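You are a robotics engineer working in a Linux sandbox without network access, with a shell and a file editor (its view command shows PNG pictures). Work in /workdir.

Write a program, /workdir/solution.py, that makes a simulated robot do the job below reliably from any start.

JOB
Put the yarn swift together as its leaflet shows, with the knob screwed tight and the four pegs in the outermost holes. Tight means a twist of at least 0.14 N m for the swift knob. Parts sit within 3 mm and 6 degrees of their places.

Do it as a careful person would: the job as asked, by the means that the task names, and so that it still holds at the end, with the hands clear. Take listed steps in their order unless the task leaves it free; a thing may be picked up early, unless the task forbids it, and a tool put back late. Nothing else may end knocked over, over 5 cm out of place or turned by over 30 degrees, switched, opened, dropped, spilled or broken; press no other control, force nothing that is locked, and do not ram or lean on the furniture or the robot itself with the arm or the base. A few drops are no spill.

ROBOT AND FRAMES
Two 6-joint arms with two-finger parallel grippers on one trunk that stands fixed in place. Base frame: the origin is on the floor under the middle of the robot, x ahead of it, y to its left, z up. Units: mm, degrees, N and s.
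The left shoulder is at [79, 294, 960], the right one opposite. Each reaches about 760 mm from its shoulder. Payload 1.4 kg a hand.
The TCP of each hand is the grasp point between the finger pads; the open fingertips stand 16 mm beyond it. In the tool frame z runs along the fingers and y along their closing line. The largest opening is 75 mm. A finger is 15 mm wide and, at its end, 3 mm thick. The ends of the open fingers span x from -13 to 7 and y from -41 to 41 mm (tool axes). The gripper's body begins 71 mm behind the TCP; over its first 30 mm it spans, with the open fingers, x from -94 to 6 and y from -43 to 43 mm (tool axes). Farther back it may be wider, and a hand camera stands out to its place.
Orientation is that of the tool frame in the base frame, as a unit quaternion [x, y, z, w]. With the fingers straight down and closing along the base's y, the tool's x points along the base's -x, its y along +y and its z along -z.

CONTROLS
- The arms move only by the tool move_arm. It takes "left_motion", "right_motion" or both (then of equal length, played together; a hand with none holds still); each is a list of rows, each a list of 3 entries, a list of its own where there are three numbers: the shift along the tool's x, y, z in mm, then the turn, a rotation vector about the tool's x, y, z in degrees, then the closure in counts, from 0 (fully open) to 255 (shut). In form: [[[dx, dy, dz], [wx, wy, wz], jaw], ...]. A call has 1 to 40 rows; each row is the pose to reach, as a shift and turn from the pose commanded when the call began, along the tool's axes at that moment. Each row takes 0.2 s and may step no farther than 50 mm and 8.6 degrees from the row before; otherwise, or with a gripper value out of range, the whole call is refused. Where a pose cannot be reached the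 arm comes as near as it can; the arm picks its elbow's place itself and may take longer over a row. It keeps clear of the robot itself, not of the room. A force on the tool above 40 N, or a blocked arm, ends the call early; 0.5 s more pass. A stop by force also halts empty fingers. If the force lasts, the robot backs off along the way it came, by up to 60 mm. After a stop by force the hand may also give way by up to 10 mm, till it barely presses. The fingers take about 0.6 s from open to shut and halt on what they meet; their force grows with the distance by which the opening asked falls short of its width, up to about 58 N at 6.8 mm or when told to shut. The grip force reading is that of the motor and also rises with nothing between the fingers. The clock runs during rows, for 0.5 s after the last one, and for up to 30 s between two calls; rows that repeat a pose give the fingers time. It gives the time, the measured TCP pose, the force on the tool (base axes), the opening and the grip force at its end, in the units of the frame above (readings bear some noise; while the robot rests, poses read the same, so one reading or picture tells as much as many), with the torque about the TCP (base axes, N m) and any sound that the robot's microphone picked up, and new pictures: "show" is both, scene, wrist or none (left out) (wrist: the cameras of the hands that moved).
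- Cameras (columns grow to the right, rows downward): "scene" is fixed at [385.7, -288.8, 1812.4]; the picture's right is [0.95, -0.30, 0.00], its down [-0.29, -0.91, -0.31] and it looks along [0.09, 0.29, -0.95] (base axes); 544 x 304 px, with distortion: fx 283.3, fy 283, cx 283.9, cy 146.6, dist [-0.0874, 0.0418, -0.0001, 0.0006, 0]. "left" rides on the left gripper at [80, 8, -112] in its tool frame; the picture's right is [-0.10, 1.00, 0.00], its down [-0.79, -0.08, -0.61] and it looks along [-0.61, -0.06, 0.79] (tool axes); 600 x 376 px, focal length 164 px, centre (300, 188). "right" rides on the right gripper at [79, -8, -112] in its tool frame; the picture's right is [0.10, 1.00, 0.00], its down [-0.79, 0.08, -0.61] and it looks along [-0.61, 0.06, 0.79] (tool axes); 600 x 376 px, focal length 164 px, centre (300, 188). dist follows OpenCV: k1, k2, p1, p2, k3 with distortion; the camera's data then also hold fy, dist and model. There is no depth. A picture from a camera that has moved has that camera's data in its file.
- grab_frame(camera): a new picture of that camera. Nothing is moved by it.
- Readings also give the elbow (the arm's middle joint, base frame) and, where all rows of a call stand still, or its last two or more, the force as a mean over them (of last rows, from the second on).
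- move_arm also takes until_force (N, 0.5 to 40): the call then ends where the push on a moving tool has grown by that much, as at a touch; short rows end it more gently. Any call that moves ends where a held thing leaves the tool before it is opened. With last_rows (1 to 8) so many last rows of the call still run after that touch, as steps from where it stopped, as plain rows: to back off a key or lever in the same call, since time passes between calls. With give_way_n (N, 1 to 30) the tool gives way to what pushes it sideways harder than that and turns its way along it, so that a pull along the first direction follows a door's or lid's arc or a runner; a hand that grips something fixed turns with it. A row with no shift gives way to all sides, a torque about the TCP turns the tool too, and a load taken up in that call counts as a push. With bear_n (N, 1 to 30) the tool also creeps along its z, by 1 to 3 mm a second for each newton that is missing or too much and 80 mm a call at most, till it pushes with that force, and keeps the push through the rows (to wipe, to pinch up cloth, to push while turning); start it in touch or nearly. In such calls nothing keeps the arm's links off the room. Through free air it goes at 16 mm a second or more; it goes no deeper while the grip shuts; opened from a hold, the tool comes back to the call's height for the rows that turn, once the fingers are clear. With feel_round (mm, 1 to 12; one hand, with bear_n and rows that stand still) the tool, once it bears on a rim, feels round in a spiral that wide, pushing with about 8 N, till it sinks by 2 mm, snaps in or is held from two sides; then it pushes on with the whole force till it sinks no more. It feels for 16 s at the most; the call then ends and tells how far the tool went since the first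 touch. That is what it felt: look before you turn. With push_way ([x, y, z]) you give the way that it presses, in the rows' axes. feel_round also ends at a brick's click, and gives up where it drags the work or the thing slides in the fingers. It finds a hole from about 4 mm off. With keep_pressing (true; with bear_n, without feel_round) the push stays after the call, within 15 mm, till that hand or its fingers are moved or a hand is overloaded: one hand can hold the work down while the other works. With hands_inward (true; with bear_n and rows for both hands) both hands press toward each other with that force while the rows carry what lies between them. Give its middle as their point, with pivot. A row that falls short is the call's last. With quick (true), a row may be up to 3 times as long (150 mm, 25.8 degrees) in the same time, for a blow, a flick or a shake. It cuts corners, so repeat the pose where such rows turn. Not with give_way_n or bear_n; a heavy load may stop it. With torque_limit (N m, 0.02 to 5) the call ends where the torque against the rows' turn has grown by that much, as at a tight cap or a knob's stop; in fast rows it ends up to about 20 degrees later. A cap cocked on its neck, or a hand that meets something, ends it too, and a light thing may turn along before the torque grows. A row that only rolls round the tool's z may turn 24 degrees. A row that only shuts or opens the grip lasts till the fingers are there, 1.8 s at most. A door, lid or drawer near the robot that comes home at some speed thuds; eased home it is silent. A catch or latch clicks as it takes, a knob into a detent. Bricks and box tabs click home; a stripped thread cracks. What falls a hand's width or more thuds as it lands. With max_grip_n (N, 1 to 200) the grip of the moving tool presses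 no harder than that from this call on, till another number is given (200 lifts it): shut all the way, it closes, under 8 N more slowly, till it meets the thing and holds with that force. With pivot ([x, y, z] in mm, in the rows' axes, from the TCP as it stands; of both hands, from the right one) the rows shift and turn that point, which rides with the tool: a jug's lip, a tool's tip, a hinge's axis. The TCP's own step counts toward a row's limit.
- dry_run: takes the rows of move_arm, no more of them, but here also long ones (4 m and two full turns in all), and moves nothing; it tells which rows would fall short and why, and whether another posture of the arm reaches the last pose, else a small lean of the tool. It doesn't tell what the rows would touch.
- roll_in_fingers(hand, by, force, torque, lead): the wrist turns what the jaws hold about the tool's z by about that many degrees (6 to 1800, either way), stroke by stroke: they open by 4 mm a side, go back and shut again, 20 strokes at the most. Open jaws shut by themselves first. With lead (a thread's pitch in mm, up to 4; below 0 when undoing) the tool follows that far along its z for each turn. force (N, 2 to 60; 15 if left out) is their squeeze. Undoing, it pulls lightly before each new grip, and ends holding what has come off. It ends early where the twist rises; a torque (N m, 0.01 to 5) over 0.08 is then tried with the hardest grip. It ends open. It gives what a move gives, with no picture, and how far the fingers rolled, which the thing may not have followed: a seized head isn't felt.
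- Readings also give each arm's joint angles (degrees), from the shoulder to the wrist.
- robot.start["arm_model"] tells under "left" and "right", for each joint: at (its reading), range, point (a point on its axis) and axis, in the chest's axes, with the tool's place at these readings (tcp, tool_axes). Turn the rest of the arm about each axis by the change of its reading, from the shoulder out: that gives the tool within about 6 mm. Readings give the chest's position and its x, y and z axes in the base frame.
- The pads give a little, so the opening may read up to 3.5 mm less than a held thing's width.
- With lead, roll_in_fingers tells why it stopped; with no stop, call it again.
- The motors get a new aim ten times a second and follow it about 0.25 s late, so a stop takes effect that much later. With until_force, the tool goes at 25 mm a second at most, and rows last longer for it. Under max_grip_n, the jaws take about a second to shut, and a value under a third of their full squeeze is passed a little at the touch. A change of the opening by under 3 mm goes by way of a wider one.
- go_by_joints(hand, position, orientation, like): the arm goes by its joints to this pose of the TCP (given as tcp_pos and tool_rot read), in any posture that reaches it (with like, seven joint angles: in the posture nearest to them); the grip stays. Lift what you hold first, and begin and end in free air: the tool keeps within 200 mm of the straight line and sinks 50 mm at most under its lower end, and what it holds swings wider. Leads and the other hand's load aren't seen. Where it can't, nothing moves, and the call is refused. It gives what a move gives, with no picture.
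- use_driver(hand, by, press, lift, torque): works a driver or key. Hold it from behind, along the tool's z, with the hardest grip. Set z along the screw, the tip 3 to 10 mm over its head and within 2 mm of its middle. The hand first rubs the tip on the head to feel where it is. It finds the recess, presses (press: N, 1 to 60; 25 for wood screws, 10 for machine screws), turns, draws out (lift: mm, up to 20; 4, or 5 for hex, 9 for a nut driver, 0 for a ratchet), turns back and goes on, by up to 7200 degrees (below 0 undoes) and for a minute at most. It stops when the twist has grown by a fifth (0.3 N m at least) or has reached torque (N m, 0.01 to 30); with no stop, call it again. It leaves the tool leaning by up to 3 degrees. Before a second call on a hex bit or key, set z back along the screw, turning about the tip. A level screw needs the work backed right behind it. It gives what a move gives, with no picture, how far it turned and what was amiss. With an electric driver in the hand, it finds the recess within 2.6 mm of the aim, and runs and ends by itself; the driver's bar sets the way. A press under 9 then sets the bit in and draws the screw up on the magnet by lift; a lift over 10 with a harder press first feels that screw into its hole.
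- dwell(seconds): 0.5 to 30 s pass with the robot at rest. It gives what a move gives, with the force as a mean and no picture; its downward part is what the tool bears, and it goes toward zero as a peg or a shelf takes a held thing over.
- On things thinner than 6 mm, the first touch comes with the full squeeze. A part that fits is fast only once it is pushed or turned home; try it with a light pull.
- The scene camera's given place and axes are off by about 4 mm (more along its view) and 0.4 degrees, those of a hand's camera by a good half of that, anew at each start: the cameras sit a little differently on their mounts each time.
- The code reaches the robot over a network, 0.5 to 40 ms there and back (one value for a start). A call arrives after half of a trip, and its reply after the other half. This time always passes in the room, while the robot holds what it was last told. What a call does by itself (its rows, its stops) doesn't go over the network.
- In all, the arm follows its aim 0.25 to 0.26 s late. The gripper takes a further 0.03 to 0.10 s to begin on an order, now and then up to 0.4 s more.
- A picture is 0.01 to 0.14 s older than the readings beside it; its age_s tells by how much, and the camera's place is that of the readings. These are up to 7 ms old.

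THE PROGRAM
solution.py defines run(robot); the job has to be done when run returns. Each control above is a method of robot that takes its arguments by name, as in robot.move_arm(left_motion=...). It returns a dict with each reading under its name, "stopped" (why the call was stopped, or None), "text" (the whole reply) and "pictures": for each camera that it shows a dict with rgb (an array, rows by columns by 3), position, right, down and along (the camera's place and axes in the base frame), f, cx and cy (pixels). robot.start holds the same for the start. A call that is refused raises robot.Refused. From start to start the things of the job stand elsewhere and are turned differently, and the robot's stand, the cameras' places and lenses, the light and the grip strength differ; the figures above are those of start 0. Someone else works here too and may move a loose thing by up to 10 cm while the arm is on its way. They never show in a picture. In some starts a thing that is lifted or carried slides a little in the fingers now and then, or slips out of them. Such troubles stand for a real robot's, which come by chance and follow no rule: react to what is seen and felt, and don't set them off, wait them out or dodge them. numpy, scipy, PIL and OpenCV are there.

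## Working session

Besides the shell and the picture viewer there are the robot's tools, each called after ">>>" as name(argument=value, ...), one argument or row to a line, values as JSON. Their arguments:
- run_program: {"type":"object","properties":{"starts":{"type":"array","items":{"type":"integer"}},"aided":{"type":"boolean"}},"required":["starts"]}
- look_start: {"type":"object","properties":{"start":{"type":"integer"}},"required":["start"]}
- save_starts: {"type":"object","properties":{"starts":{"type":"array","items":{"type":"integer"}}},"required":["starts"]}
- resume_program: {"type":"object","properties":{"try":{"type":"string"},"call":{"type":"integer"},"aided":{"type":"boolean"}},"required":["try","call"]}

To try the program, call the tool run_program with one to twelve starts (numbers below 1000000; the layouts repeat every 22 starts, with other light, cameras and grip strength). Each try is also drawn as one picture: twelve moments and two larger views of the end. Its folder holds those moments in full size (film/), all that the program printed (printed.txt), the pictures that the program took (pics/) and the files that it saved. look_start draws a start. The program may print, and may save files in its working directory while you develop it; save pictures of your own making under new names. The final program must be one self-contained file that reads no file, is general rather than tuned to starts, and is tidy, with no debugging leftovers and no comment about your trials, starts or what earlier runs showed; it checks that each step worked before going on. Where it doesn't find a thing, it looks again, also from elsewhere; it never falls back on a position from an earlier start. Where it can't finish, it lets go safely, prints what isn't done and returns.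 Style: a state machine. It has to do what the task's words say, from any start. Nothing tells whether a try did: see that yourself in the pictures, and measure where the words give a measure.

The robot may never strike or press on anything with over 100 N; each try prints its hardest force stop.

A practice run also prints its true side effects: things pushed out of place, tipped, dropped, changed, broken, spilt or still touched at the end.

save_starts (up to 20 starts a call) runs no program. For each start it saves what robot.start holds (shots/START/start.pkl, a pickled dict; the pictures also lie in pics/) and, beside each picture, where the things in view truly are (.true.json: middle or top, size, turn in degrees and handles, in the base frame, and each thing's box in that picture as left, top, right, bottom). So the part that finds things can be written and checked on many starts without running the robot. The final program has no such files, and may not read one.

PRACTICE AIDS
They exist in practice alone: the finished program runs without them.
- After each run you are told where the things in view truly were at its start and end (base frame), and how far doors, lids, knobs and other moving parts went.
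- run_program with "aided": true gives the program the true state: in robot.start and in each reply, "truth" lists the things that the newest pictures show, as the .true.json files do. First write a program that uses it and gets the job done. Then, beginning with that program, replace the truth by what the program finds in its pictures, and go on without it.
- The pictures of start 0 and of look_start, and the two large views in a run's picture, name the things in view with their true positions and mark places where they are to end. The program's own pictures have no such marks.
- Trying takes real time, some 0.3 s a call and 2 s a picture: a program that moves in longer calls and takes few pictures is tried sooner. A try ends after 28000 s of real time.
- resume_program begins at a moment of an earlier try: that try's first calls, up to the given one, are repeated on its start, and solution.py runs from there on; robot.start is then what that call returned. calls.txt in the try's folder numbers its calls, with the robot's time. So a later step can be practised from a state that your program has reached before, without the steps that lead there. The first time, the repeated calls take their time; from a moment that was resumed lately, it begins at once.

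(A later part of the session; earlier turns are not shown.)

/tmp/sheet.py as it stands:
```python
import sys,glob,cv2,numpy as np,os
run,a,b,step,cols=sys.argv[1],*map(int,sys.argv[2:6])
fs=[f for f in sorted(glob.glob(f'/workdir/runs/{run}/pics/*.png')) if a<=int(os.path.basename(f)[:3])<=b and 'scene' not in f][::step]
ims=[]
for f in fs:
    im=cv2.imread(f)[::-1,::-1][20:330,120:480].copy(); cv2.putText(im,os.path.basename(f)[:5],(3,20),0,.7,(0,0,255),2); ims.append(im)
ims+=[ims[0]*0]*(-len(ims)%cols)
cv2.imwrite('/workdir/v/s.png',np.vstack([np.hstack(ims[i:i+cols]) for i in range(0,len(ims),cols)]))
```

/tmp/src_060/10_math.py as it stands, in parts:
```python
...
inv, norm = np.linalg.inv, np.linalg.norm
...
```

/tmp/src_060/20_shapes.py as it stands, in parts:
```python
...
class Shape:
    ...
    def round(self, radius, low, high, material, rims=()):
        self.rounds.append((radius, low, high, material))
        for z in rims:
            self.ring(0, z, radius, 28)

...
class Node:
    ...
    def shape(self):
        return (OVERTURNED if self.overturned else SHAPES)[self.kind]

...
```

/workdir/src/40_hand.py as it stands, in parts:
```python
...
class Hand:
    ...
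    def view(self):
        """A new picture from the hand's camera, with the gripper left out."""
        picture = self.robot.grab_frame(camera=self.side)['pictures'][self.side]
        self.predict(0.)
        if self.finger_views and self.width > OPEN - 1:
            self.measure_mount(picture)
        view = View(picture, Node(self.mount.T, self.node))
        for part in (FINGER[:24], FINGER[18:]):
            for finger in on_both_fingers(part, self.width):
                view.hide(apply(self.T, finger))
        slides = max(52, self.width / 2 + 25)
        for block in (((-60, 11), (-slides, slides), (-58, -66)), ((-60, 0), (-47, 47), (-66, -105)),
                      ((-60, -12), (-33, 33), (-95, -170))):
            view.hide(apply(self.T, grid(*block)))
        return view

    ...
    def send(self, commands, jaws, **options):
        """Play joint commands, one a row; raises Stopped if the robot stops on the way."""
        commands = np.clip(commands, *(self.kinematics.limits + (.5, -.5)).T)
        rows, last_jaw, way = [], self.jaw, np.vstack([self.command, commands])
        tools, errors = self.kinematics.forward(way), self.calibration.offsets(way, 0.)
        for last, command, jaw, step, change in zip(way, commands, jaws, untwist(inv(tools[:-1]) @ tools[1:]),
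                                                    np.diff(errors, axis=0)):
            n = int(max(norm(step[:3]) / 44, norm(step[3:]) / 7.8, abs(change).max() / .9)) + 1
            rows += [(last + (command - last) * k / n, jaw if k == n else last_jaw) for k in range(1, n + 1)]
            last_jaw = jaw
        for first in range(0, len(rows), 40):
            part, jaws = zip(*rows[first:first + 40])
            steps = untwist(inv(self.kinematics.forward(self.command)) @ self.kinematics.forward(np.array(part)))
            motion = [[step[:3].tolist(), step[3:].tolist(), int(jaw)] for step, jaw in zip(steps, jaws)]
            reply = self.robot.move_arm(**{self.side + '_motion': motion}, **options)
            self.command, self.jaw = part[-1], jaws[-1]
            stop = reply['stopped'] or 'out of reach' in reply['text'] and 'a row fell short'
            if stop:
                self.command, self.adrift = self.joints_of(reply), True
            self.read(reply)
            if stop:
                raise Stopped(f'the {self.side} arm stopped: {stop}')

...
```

View /workdir/runs/060_start120/film.png

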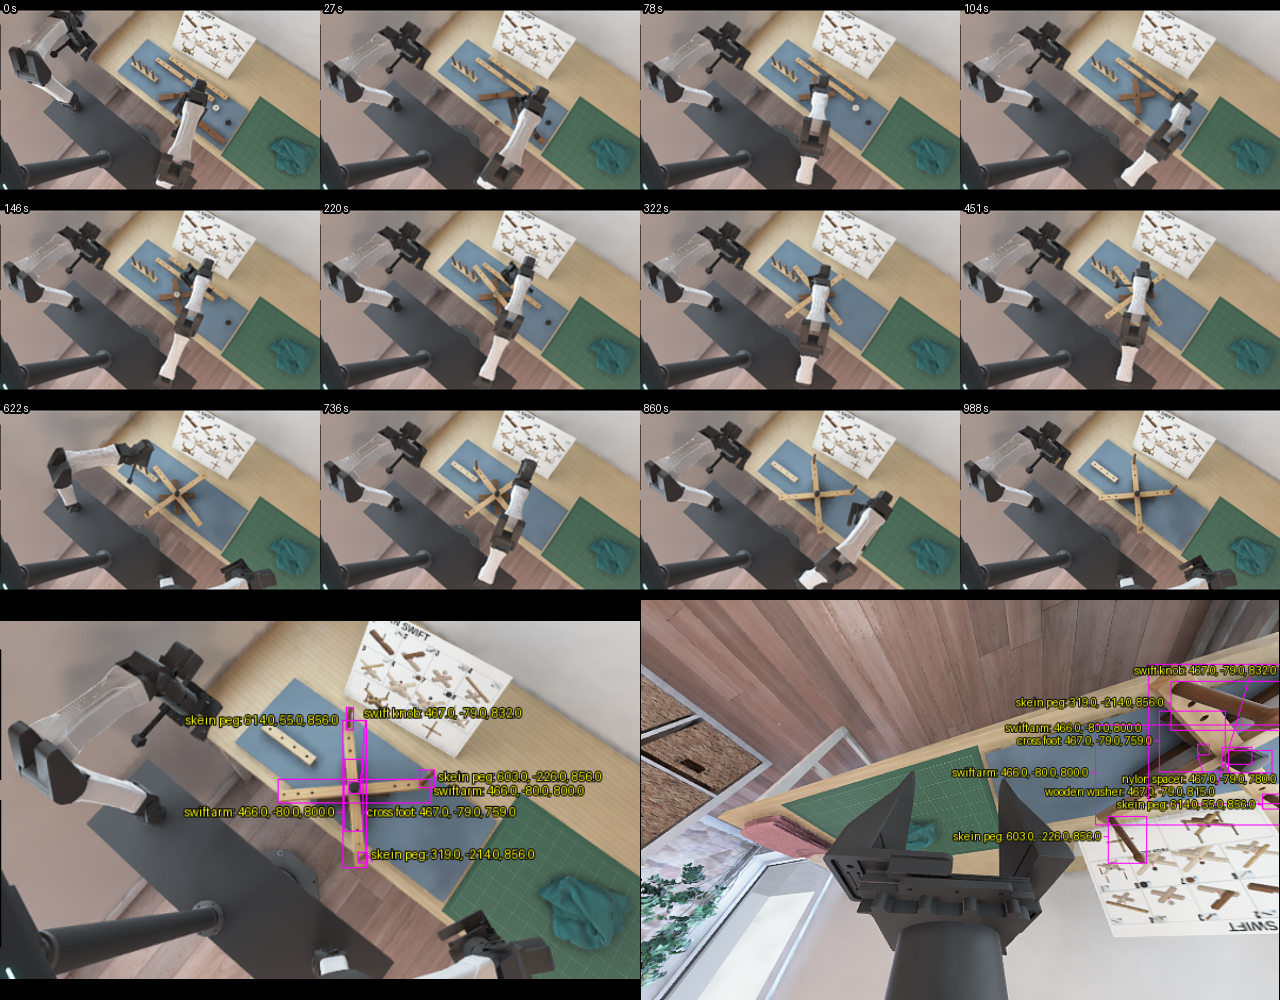

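```bash
cd /workdir; awk '$2>500 && $2<640' runs/060_start120/calls.txt | tr '\n' ';' | sed 's/ s / /g; s/move_arm/m/g; s/grab_frame/G/g' | cut -c1-2500; echo; ls runs/060_start120/pics | grep png | tr '\n' ' ' | cut -c1-3600
```

```text
286 500.1 m;287 502.2 m;288 504.3 m;289 506.5 m;290 513.0 m;291 513.0 G;292 514.3 m;293 516.5 m;294 518.6 m;295 520.7 m;296 522.9 m;297 525.0 m;298 531.5 m;299 531.5 G;300 532.9 m;301 535.0 m;302 537.1 m;303 539.3 m;304 541.4 m;305 543.5 m;306 550.1 m;307 550.1 G;308 551.4 m;309 553.5 m;310 555.6 m;311 557.8 m;312 560.4 m;313 563.4 m;314 563.4 G;315 564.8 m;316 566.7 m;317 568.5 m;318 569.7 m;319 571.0 m;320 572.5 m;321 572.6 G;322 578.7 m;323 582.1 m;324 582.1 G;325 584.6 m;326 584.7 G;327 588.2 m;328 588.3 G;329 590.4 m;330 590.5 G;331 592.0 m;332 597.8 m;333 597.9 G;334 600.2 m;335 600.2 G;336 601.5 m;337 601.5 G;338 603.0 m;339 603.1 G;340 605.4 m;341 608.5 m;342 608.6 G;343 611.2 m;344 611.2 G;345 613.3 m;346 613.4 G;347 615.5 m;348 621.6 m;349 621.7 G;350 623.8 m;351 623.8 G;352 627.4 m;353 627.4 G;354 629.5 m;355 629.5 G;356 631.0 m;357 634.2 m;358 634.3 G;359 636.3 m;360 636.4 G;361 639.2 m;

000_left.png 000_right.png 000_scene.png 001_scene.png 005_scene.png 008_left.png 010_left.png 014_right.png 017_right.png 020_right.png 022_right.png 024_right.png 027_right.png 032_right.png 034_right.png 037_right.png 040_right.png 049_right.png 050_right.png 052_right.png 057_right.png 059_right.png 064_right.png 066_right.png 068_right.png 071_right.png 075_right.png 077_right.png 079_right.png 081_right.png 084_right.png 088_right.png 099_right.png 102_right.png 106_right.png 108_right.png 110_right.png 112_right.png 115_right.png 118_right.png 121_right.png 123_right.png 125_right.png 128_right.png 135_right.png 137_right.png 142_right.png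 144_right.png 146_right.png 148_right.png 150_right.png 153_right.png 155_right.png 157_right.png 161_right.png 163_right.png 165_right.png 167_right.png 171_right.png 173_right.png 175_right.png 178_right.png 180_right.png 181_right.png 183_right.png 189_right.png 192_right.png 194_right.png 198_right.png 200_right.png 202_right.png 204_right.png 208_right.png 210_right.png 214_right.png 217_right.png 219_right.png 223_right.png 225_right.png 227_right.png 229_right.png 232_right.png 234_right.png 237_right.png 239_right.png 241_right.png 243_right.png 245_right.png 248_right.png 252_right.png 261_right.png 269_right.png 278_right.png 287_right.png 296_right.png 305_right.png 314_right.png 322_right.png 331_right.png 340_right.png 348_right.png 356_right.png 363_right.png 366_left.png 368_left.png 370_left.png 373_left.png 376_left.png 378_left.png 380_left.png 382_left.png 385_left.png 387_left.png 389_left.png 393_left.png 395_left.png 397_left.png 399_left.png 402_left.png 404_left.png 407_left.png 409_left.png 411_left.png 417_right.png 419_right.png 421_right.png 423_right.png 425_right.png 429_right.png 431_right.png 434_right.png 436_right.png 438_right.png 442_right.png 444_right.png 446_right.png 448_right.png 451_right.png 454_right.png 456_right.png 458_right.png 460_right.png 462_right.png 466_right.png 469_right.png 471_right.png 474_right.png 476_right.png 483_right.png 485_right.png 487_right.png 495_right.png 499_left.png 501_left.png 504_right.png 506_right.png 509_left.png 511_left.png 515_right.png 517_right.png 520_left.png 522_left.png 525_right.png 527_right.png 530_left.png 532_left.png 536_right.png 538_right.png 541_left.png 543_left.png 546_right.png 548_right.png 551_left.png 553_left.png 556_right.png 558_right.png 562_left.png 564_left.png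 567_right.png 569_right.png 572_left.png 574_left.png 577_right.png 579_right.png 582_left.png 584_left.png 588_right.png 590_right.png 593_left.png 595_left.png 598_right.png 600_right.png 
```

```bash
cd /workdir; python /tmp/sheet.py 060_start120 366 411 1 5
```

```text
(no output)
```

View /workdir/v/s.png

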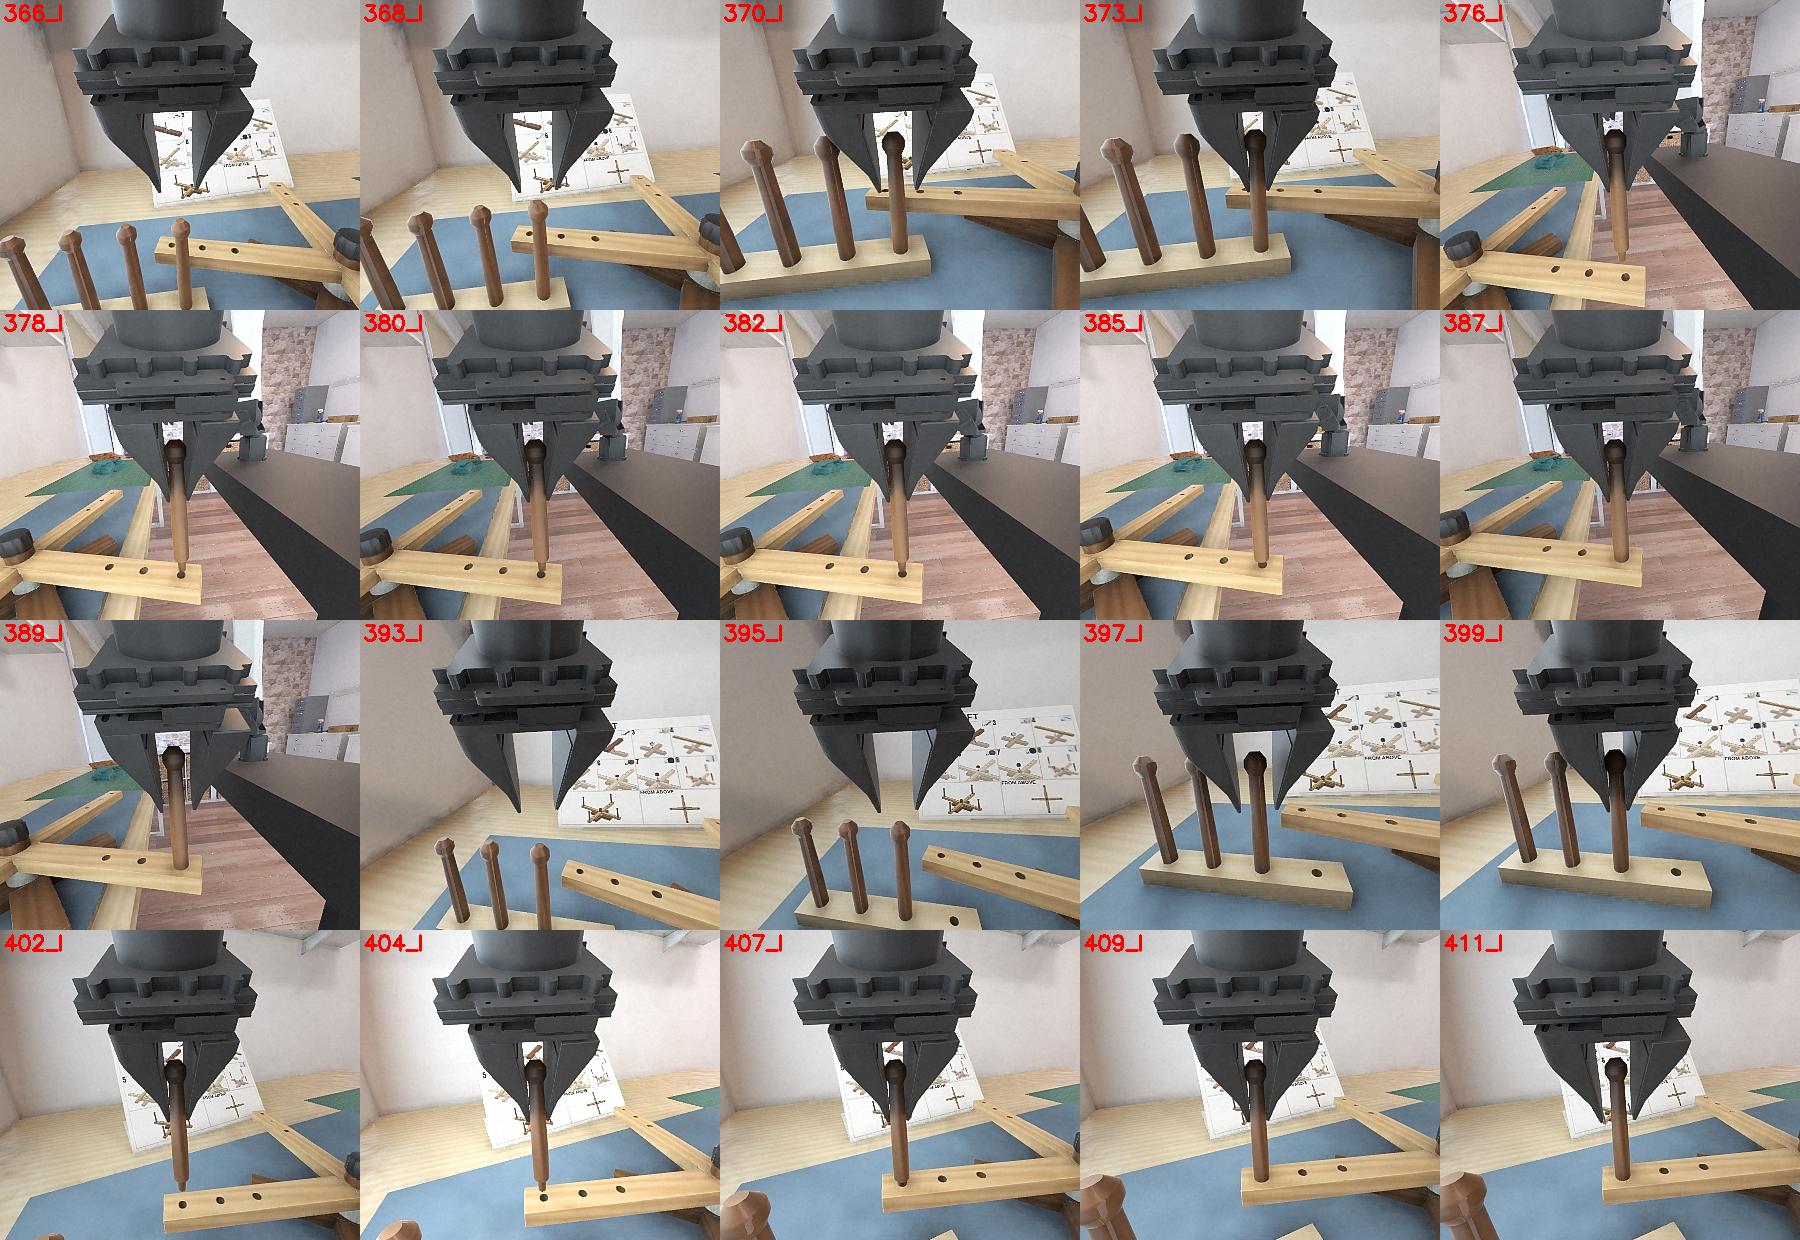

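```bash
cd /workdir; python - <<'E'
import cv2,json,numpy as np
a=cv2.imread('runs/060_start120/film/08_622s.png'); b=cv2.imread('runs/060_start120/film/09_736s.png'); print(a.shape)
c=cv2.imread('runs/060_start120/pics/389_left.png')[::-1,::-1][60:330,190:460]
z=lambda im: cv2.resize(im,(800,int(800*im.shape[0]/im.shape[1])),interpolation=cv2.INTER_CUBIC)
h,w=a.shape[:2]
A=z(a[int(h*.1):int(h*.75),int(w*.3):int(w*.75)]);B=z(b[int(h*.1):int(h*.75),int(w*.3):int(w*.75)])
C=cv2.resize(c,(A.shape[0],A.shape[0]),interpolation=cv2.INTER_CUBIC)
cv2.imwrite('v/s.png',np.hstack([A,B,C]))
for n in (385,387,389,393): print(n,json.load(open(f'runs/060_start120/pics/{n}_left.json')))
E
grep -n "peg" src/20_shapes.py; sed -n '/def make_peg/,/^$/p' src/20_shapes.py
```

```text
(400, 640, 3)
385 {'position': [276.8, 101.0, 938.2], 'right': [0.9966, -0.0716, 0.0396], 'down': [-0.056, -0.2442, 0.9681], 'along': [-0.0596, -0.967, -0.2474], 'f': 163.5, 'cx': 300.0, 'cy': 188.0, 'age_s': 0.112}
387 {'position': [275.8, 101.5, 925.0], 'right': [0.9961, -0.0757, 0.0442], 'down': [-0.0612, -0.241, 0.9685], 'along': [-0.0627, -0.9676, -0.2448], 'f': 163.5, 'cx': 300.0, 'cy': 188.0, 'age_s': 0.124}
389 {'position': [275.6, 101.4, 925.0], 'right': [0.996, -0.0765, 0.0453], 'down': [-0.0626, -0.2424, 0.9681], 'along': [-0.063, -0.9672, -0.2463], 'f': 163.5, 'cx': 300.0, 'cy': 188.0, 'age_s': 0.115}
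393 {'position': [345.5, 122.7, 973.4], 'right': [-0.2015, 0.9795, 0.006], 'down': [0.2775, 0.0511, 0.9594], 'along': [0.9393, 0.1949, -0.282], 'f': 163.5, 'cx': 300.0, 'cy': 188.0, 'age_s': 0.131}
10:GIVE_IN_FINGERS = dict(peg=.35)
131:    peg = Shape(13.7, 13.7, 126)
132:    peg.round(3.8, 0, PIN, WALNUT)
133:    peg.ring(0, .3, 3.6, 28)
134:    peg.round(7, PIN, 54, WALNUT, (PIN,))
136:        peg.round(radius, low, high, WALNUT)
145:    return dict(board=board, rack=rack, base=base, peg=peg,
```

View /workdir/v/s.png

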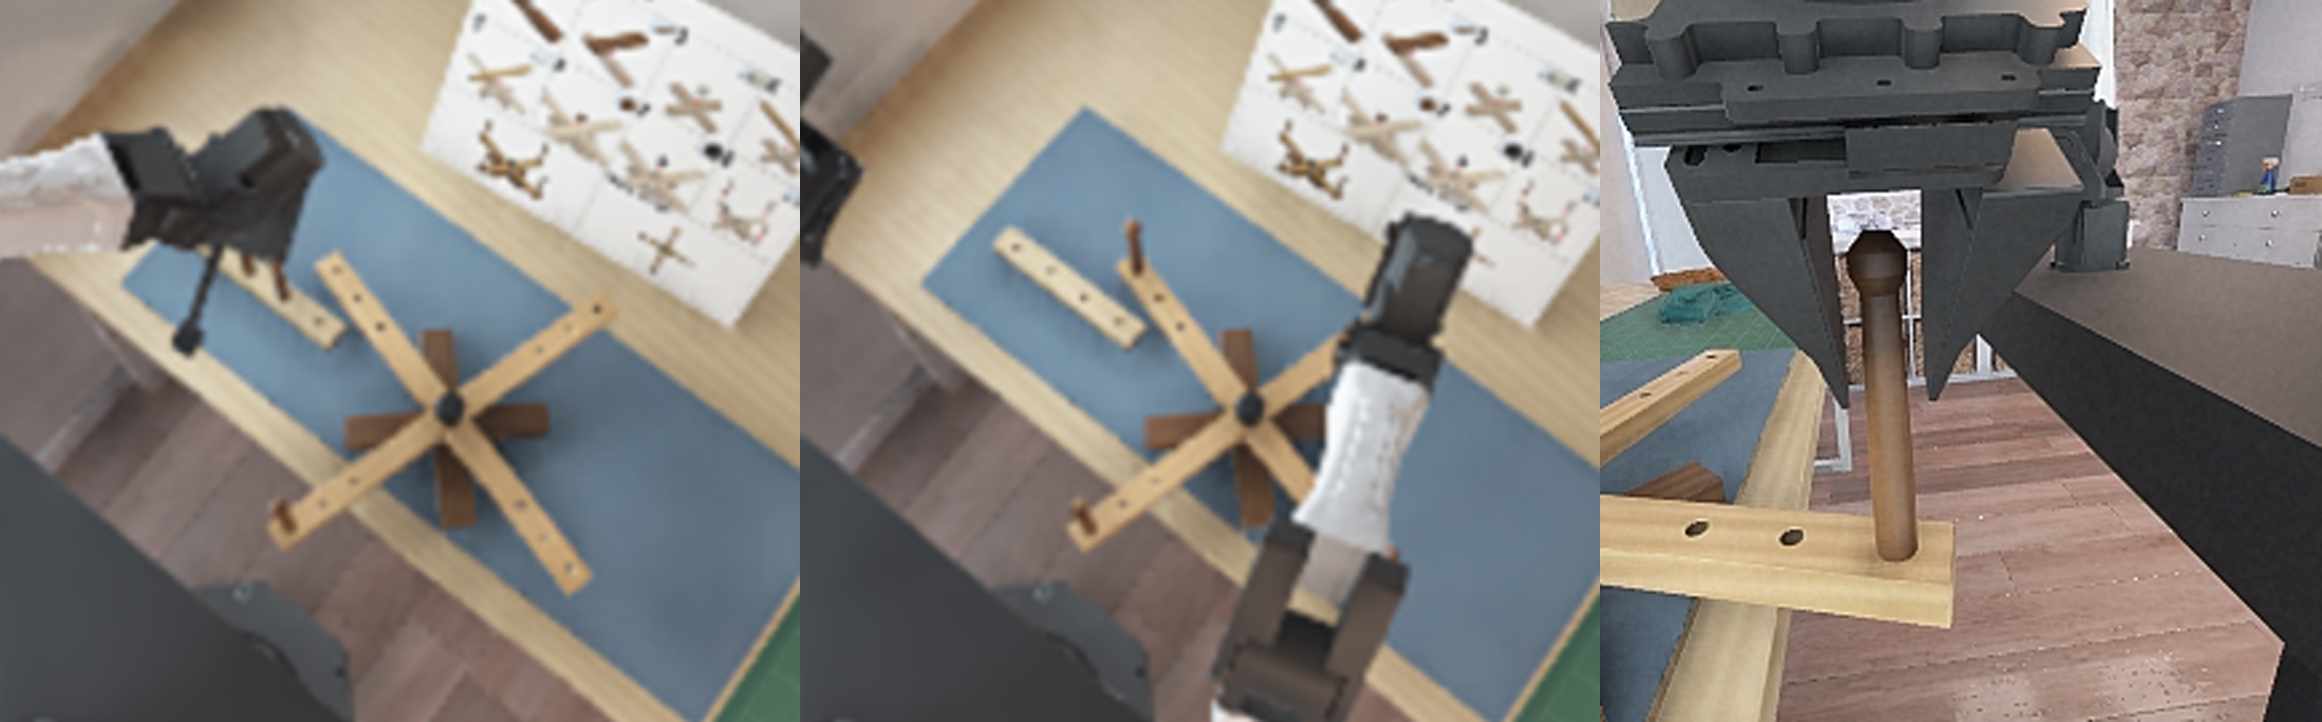

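```bash
cd /workdir; python - <<'E'
import cv2,json,numpy as np
ns=[(469,'right'),(471,'right'),(474,'right'),(476,'right'),(483,'right'),(485,'right'),(487,'right'),(495,'right'),(499,'left'),(501,'left'),(504,'right'),(506,'right')]
ims=[]
for n,s in ns:
    im=cv2.imread(f'runs/060_start120/pics/{n}_{s}.png')[::-1,::-1].copy(); cv2.putText(im,f'{n}{s[0]}',(3,20),0,.7,(0,0,255),2); ims.append(im)
    j=json.load(open(f'runs/060_start120/pics/{n}_{s}.json')); print(n,j['position'],j['along'])
cv2.imwrite('v/s.png',np.vstack([np.hstack(ims[i:i+3]) for i in range(0,12,3)]))
E
awk '$2>735 && $2<830' runs/060_start120/calls.txt | tr '\n' ';' | sed 's/ s / /g; s/move_arm/m/g; s/grab_frame/G/g'
```

```text
469 [526.8, -171.7, 885.0] [0.949, 0.3069, 0.072]
471 [527.2, -171.7, 884.9] [0.949, 0.3067, 0.0739]
474 [456.3, -126.5, 911.3] [0.1997, 0.9165, -0.3467]
476 [459.0, -124.6, 888.3] [0.2046, 0.9177, -0.3404]
483 [433.4, -117.4, 901.7] [0.6516, 0.6742, -0.3476]
485 [473.4, -74.9, 934.5] [-0.5697, 0.6463, -0.5076]
487 [472.5, -76.7, 907.1] [-0.5754, 0.6465, -0.501]
495 [470.6, -81.6, 925.2] [-0.6092, 0.6095, -0.5073]
499 [334.5, 268.6, 1081.0] [0.5705, -0.2686, -0.7761]
501 [369.1, 231.4, 1023.3] [0.453, -0.741, -0.4957]
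504 [336.4, -377.8, 1076.3] [0.5692, 0.2653, -0.7782]
506 [369.5, -340.8, 1022.1] [0.4483, 0.7348, -0.509]
421 735.8 m;422 735.8 G;423 737.4 m;424 737.5 G;425 739.5 m;426 745.2 m;427 745.2 G;428 747.3 m;429 747.3 G;430 749.2 m;431 750.7 m;432 753.6 m;433 755.6 m;434 756.9 m;435 758.4 m;436 758.5 G;437 765.2 m;438 765.2 G;439 767.3 m;440 767.3 G;441 769.1 m;442 770.7 m;443 772.0 m;444 774.0 m;445 775.5 m;446 777.0 m;447 777.1 G;448 785.8 m;449 786.7 m;450 789.5 m;451 789.6 G;452 792.5 m;453 792.6 G;454 796.4 m;455 799.2 m;456 799.2 G;457 801.8 m;458 801.9 G;459 806.8 m;460 809.6 m;461 809.6 G;462 812.6 m;463 812.7 G;464 816.6 m;465 819.4 m;466 819.4 G;467 822.0 m;468 822.1 G;469 827.1 m;470 829.9 m;471 829.9 G;
```

View /workdir/v/s.png

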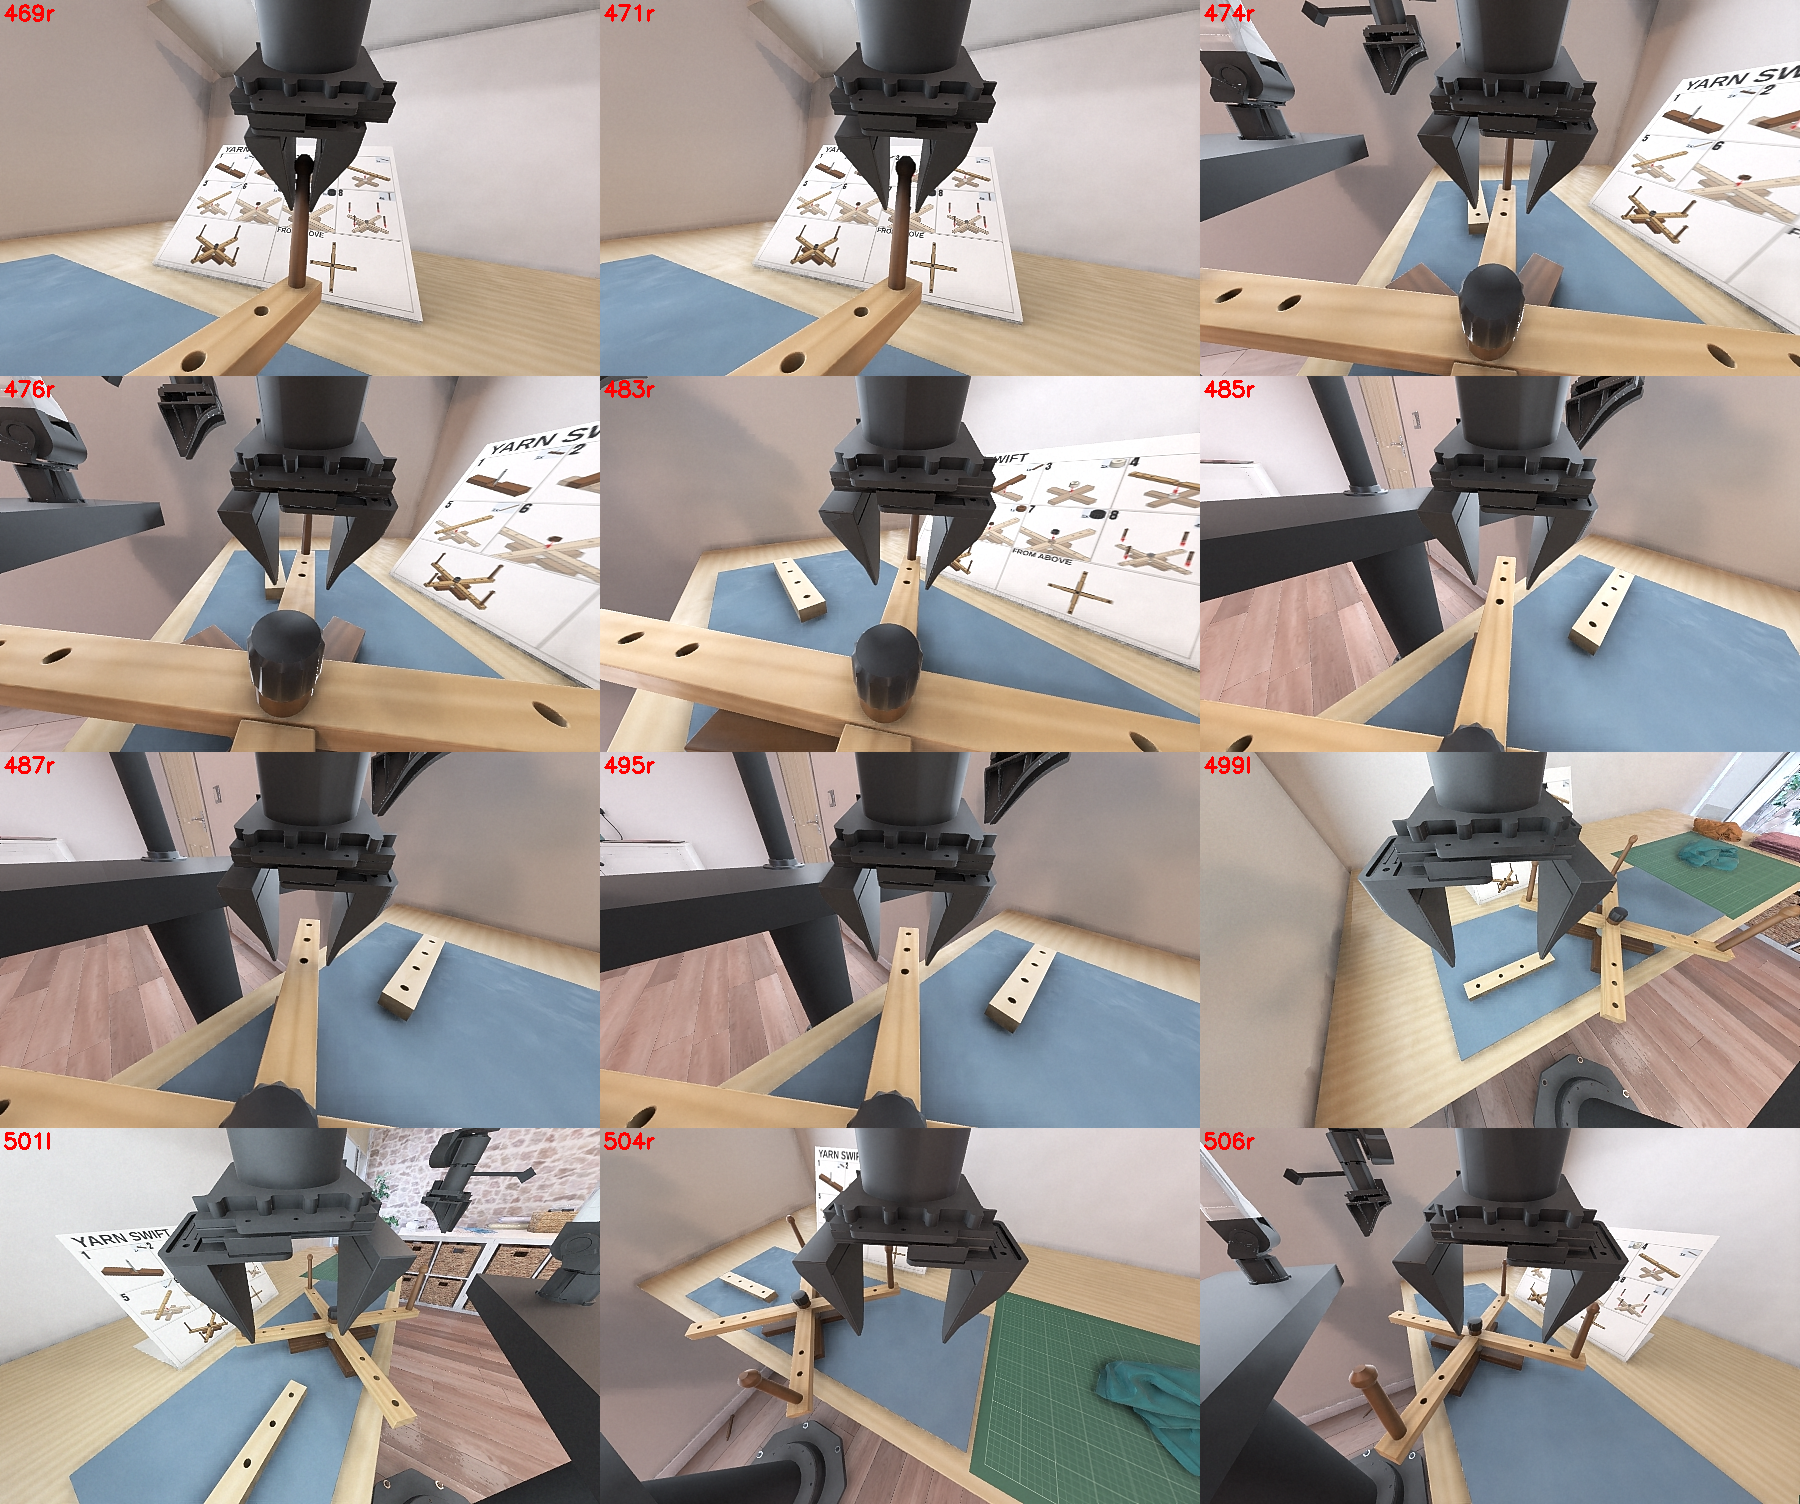

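```bash
cd /workdir; for d in runs/060_start*; do echo $d "scene pics:" $(ls $d/pics | grep scene.png | cut -c1-3 | tr '\n' ' ') "| printed:" $(cat $d/printed.txt | cut -c1-100); done
python - <<'E'
import numpy as np,cv2,glob
E={119:((459,-83),44,(-137,133),[(596,-229),(313,-219),(606,53),(322,63)]),121:((467,69.5),44,(-47,44),[(612,207),(604,-76),(322,-68),(329,214)]),
122:((464,-81),44,(-138,133),[(600,-228),(316,-216),(611,53),(328,66)]),123:((467.5,18.5),-137,(-137,133),[(604,-128),(321,-117),(331,165),(614,155)]),
124:((510.5,-30),43,(-47,-137),[(655,108),(645,-177),(375,118),(365,-167)]),125:((511,-25),-136,(-46,44),[(656,113),(649,-170),(373,119),(367,-164)]),
126:((467,21),-136,(-136,133),[(603,-125),(322,-117),(330,166),(612,158)]),127:((465,-81.5),-137,(-137,133),[(600,-229),(318,-217),(612,53),(330,65)]),128:((466,70.5),-136,(-47,43),[(611,208),(604,-75),(321,-67),(328,216)])}
for s,(c,f,a,p) in E.items(): print(s,'peg radii',np.linalg.norm(np.array(p)-c,axis=1).round(1),'arms vs feet',[(x-f+45)%90-45 for x in a])
ims=[]
for s in E:
    im=cv2.imread(sorted(glob.glob(f'runs/060_start{s}/film/*.png'))[-1]); cv2.putText(im,str(s),(5,25),0,.8,(0,0,255),2); ims.append(im)
cv2.imwrite('v/s.png',np.vstack([np.hstack(ims[i:i+3]) for i in (0,3,6)]))
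E
```

```text
runs/060_start119 scene pics: 000 001 005 | printed:
runs/060_start120 scene pics: 000 001 005 | printed: Not done: inspection; the peg1 does not show in its place.
runs/060_start121 scene pics: 000 001 005 | printed:
runs/060_start122 scene pics: 000 001 005 | printed:
runs/060_start123 scene pics: 000 001 004 | printed:
runs/060_start124 scene pics: 000 001 003 | printed:
runs/060_start125 scene pics: 000 001 003 | printed:
runs/060_start126 scene pics: 000 001 004 | printed:
runs/060_start127 scene pics: 000 001 005 | printed:
runs/060_start128 scene pics: 000 001 004 139 | printed:
119 peg radii [200.2 199.5 200.3 200.2] arms vs feet [-1, -1]
121 peg radii [199.8 199.8 199.8 199.8] arms vs feet [-1, 0]
122 peg radii [200.3 200.3 198.9 200.3] arms vs feet [-2, -1]
123 peg radii [200.2 199.6 200.2 200.2] arms vs feet [0, 0]
124 peg radii [199.8 199.2 200.7 199.8] arms vs feet [0, 0]
125 peg radii [200.2 200.2 199.4 200.1] arms vs feet [0, 0]
126 peg radii [199.5 200.2 199.5 199.5] arms vs feet [0, -1]
127 peg radii [200.  199.9 199.2 199.2] arms vs feet [0, 0]
128 peg radii [199.8 200.5 199.8 200.5] arms vs feet [-1, -1]
```

View /workdir/v/s.png

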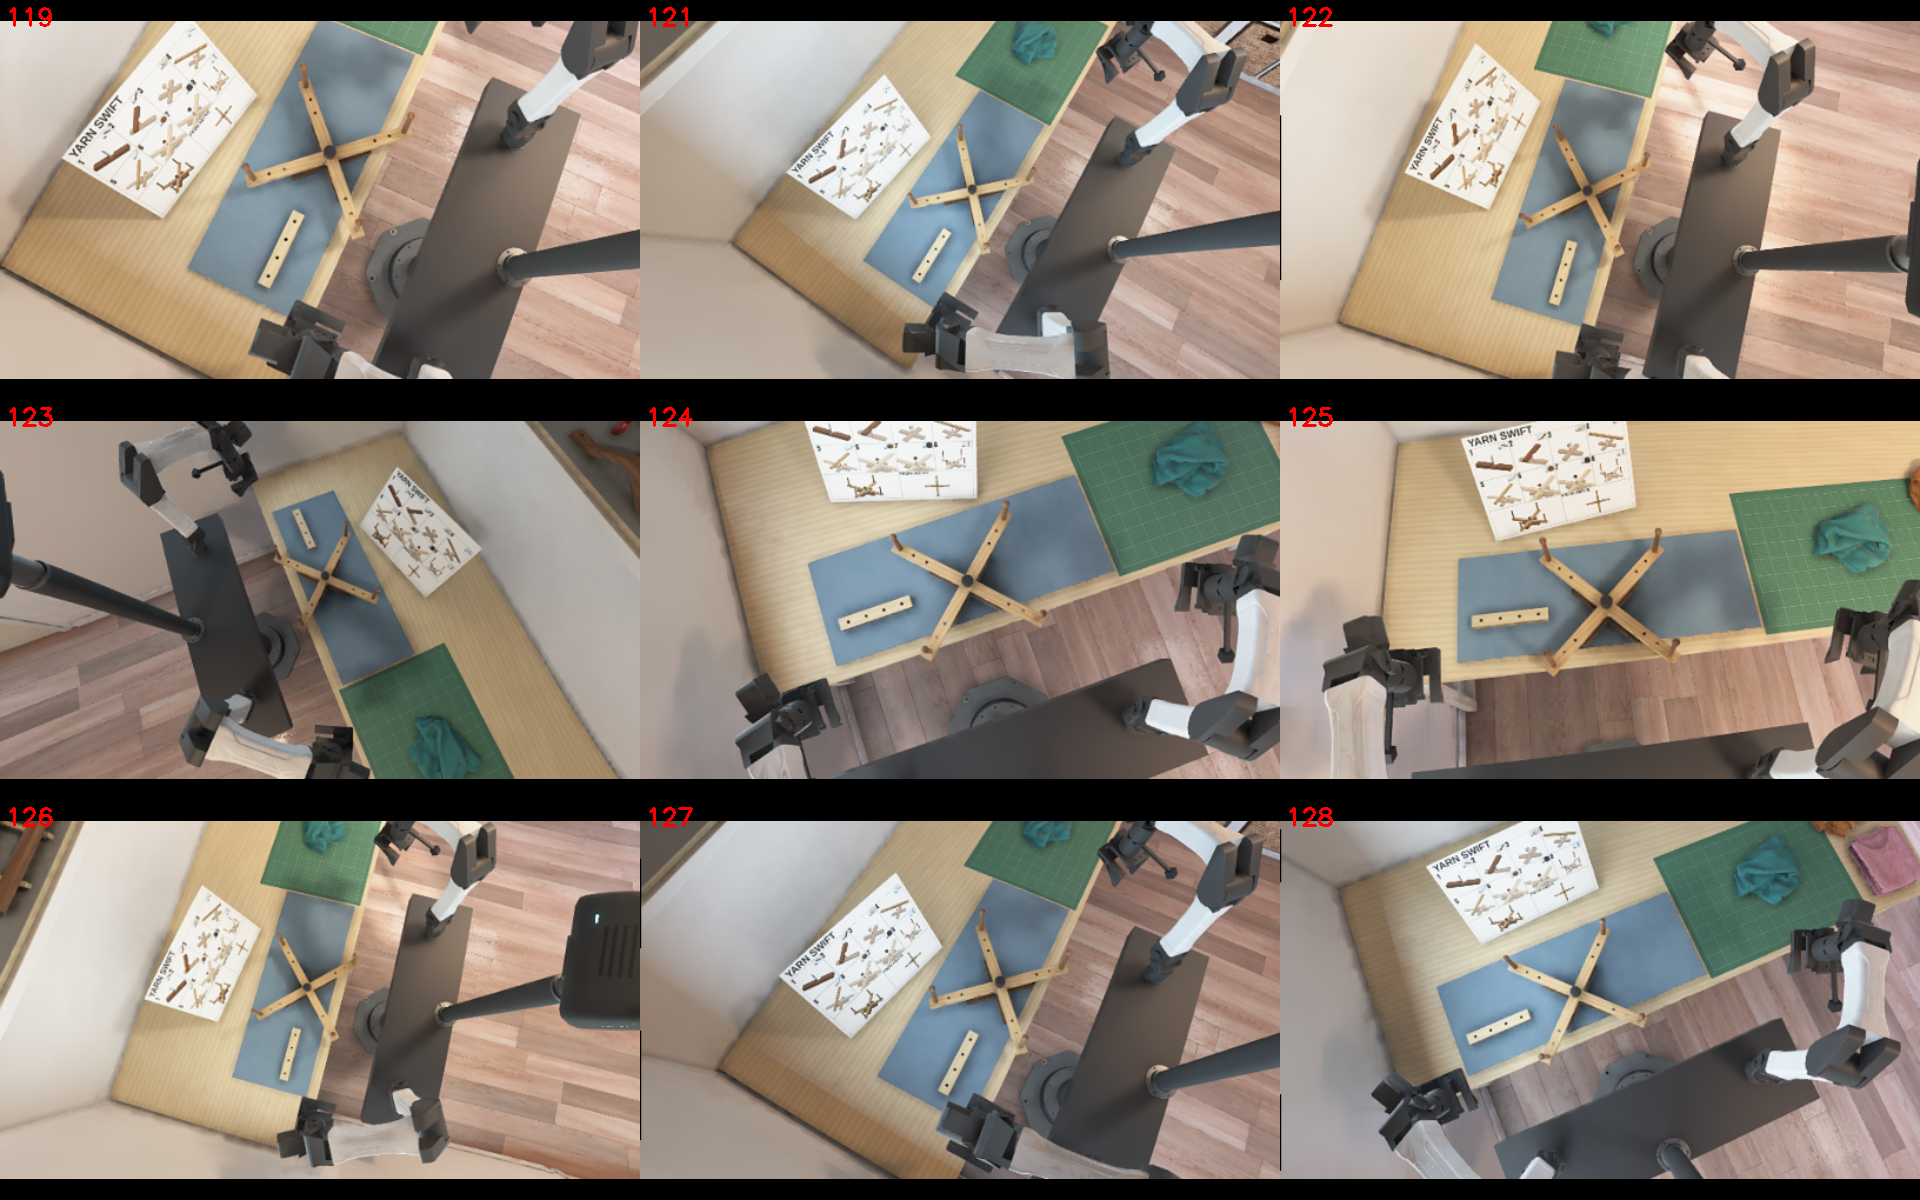

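```bash
cd /workdir; python /tmp/sheet.py 060_start128 100 165 1 7
```

```text
(no output)
```

View /workdir/v/s.png

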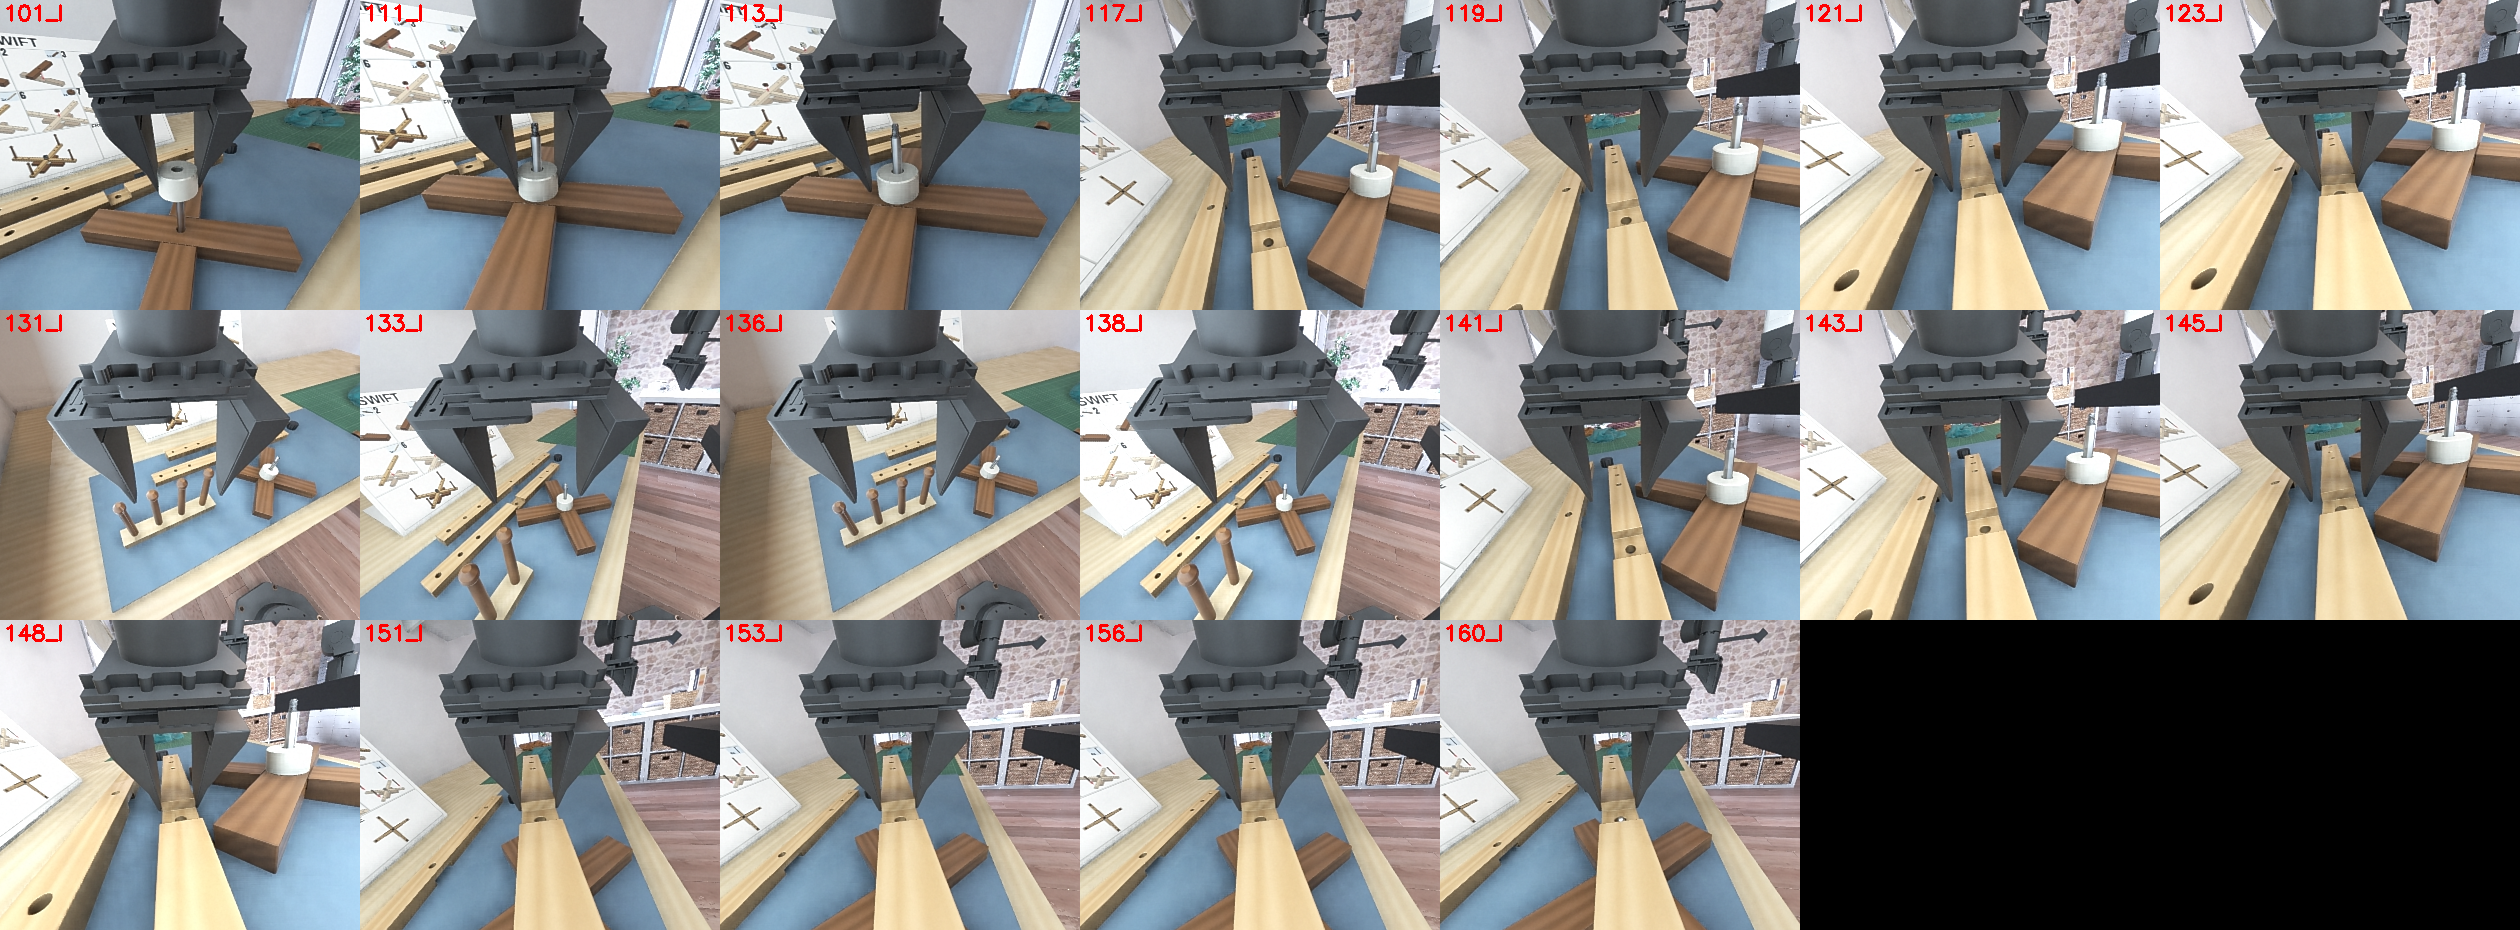

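```bash
cd /workdir; cmp solution.py runs/060_start128/solution.py && echo "identical to the tested file"; python -m py_compile solution.py && echo compiles; grep -nE "open\(|pickle|truth|import os" solution.py
```

```text
identical to the tested file
compiles
```

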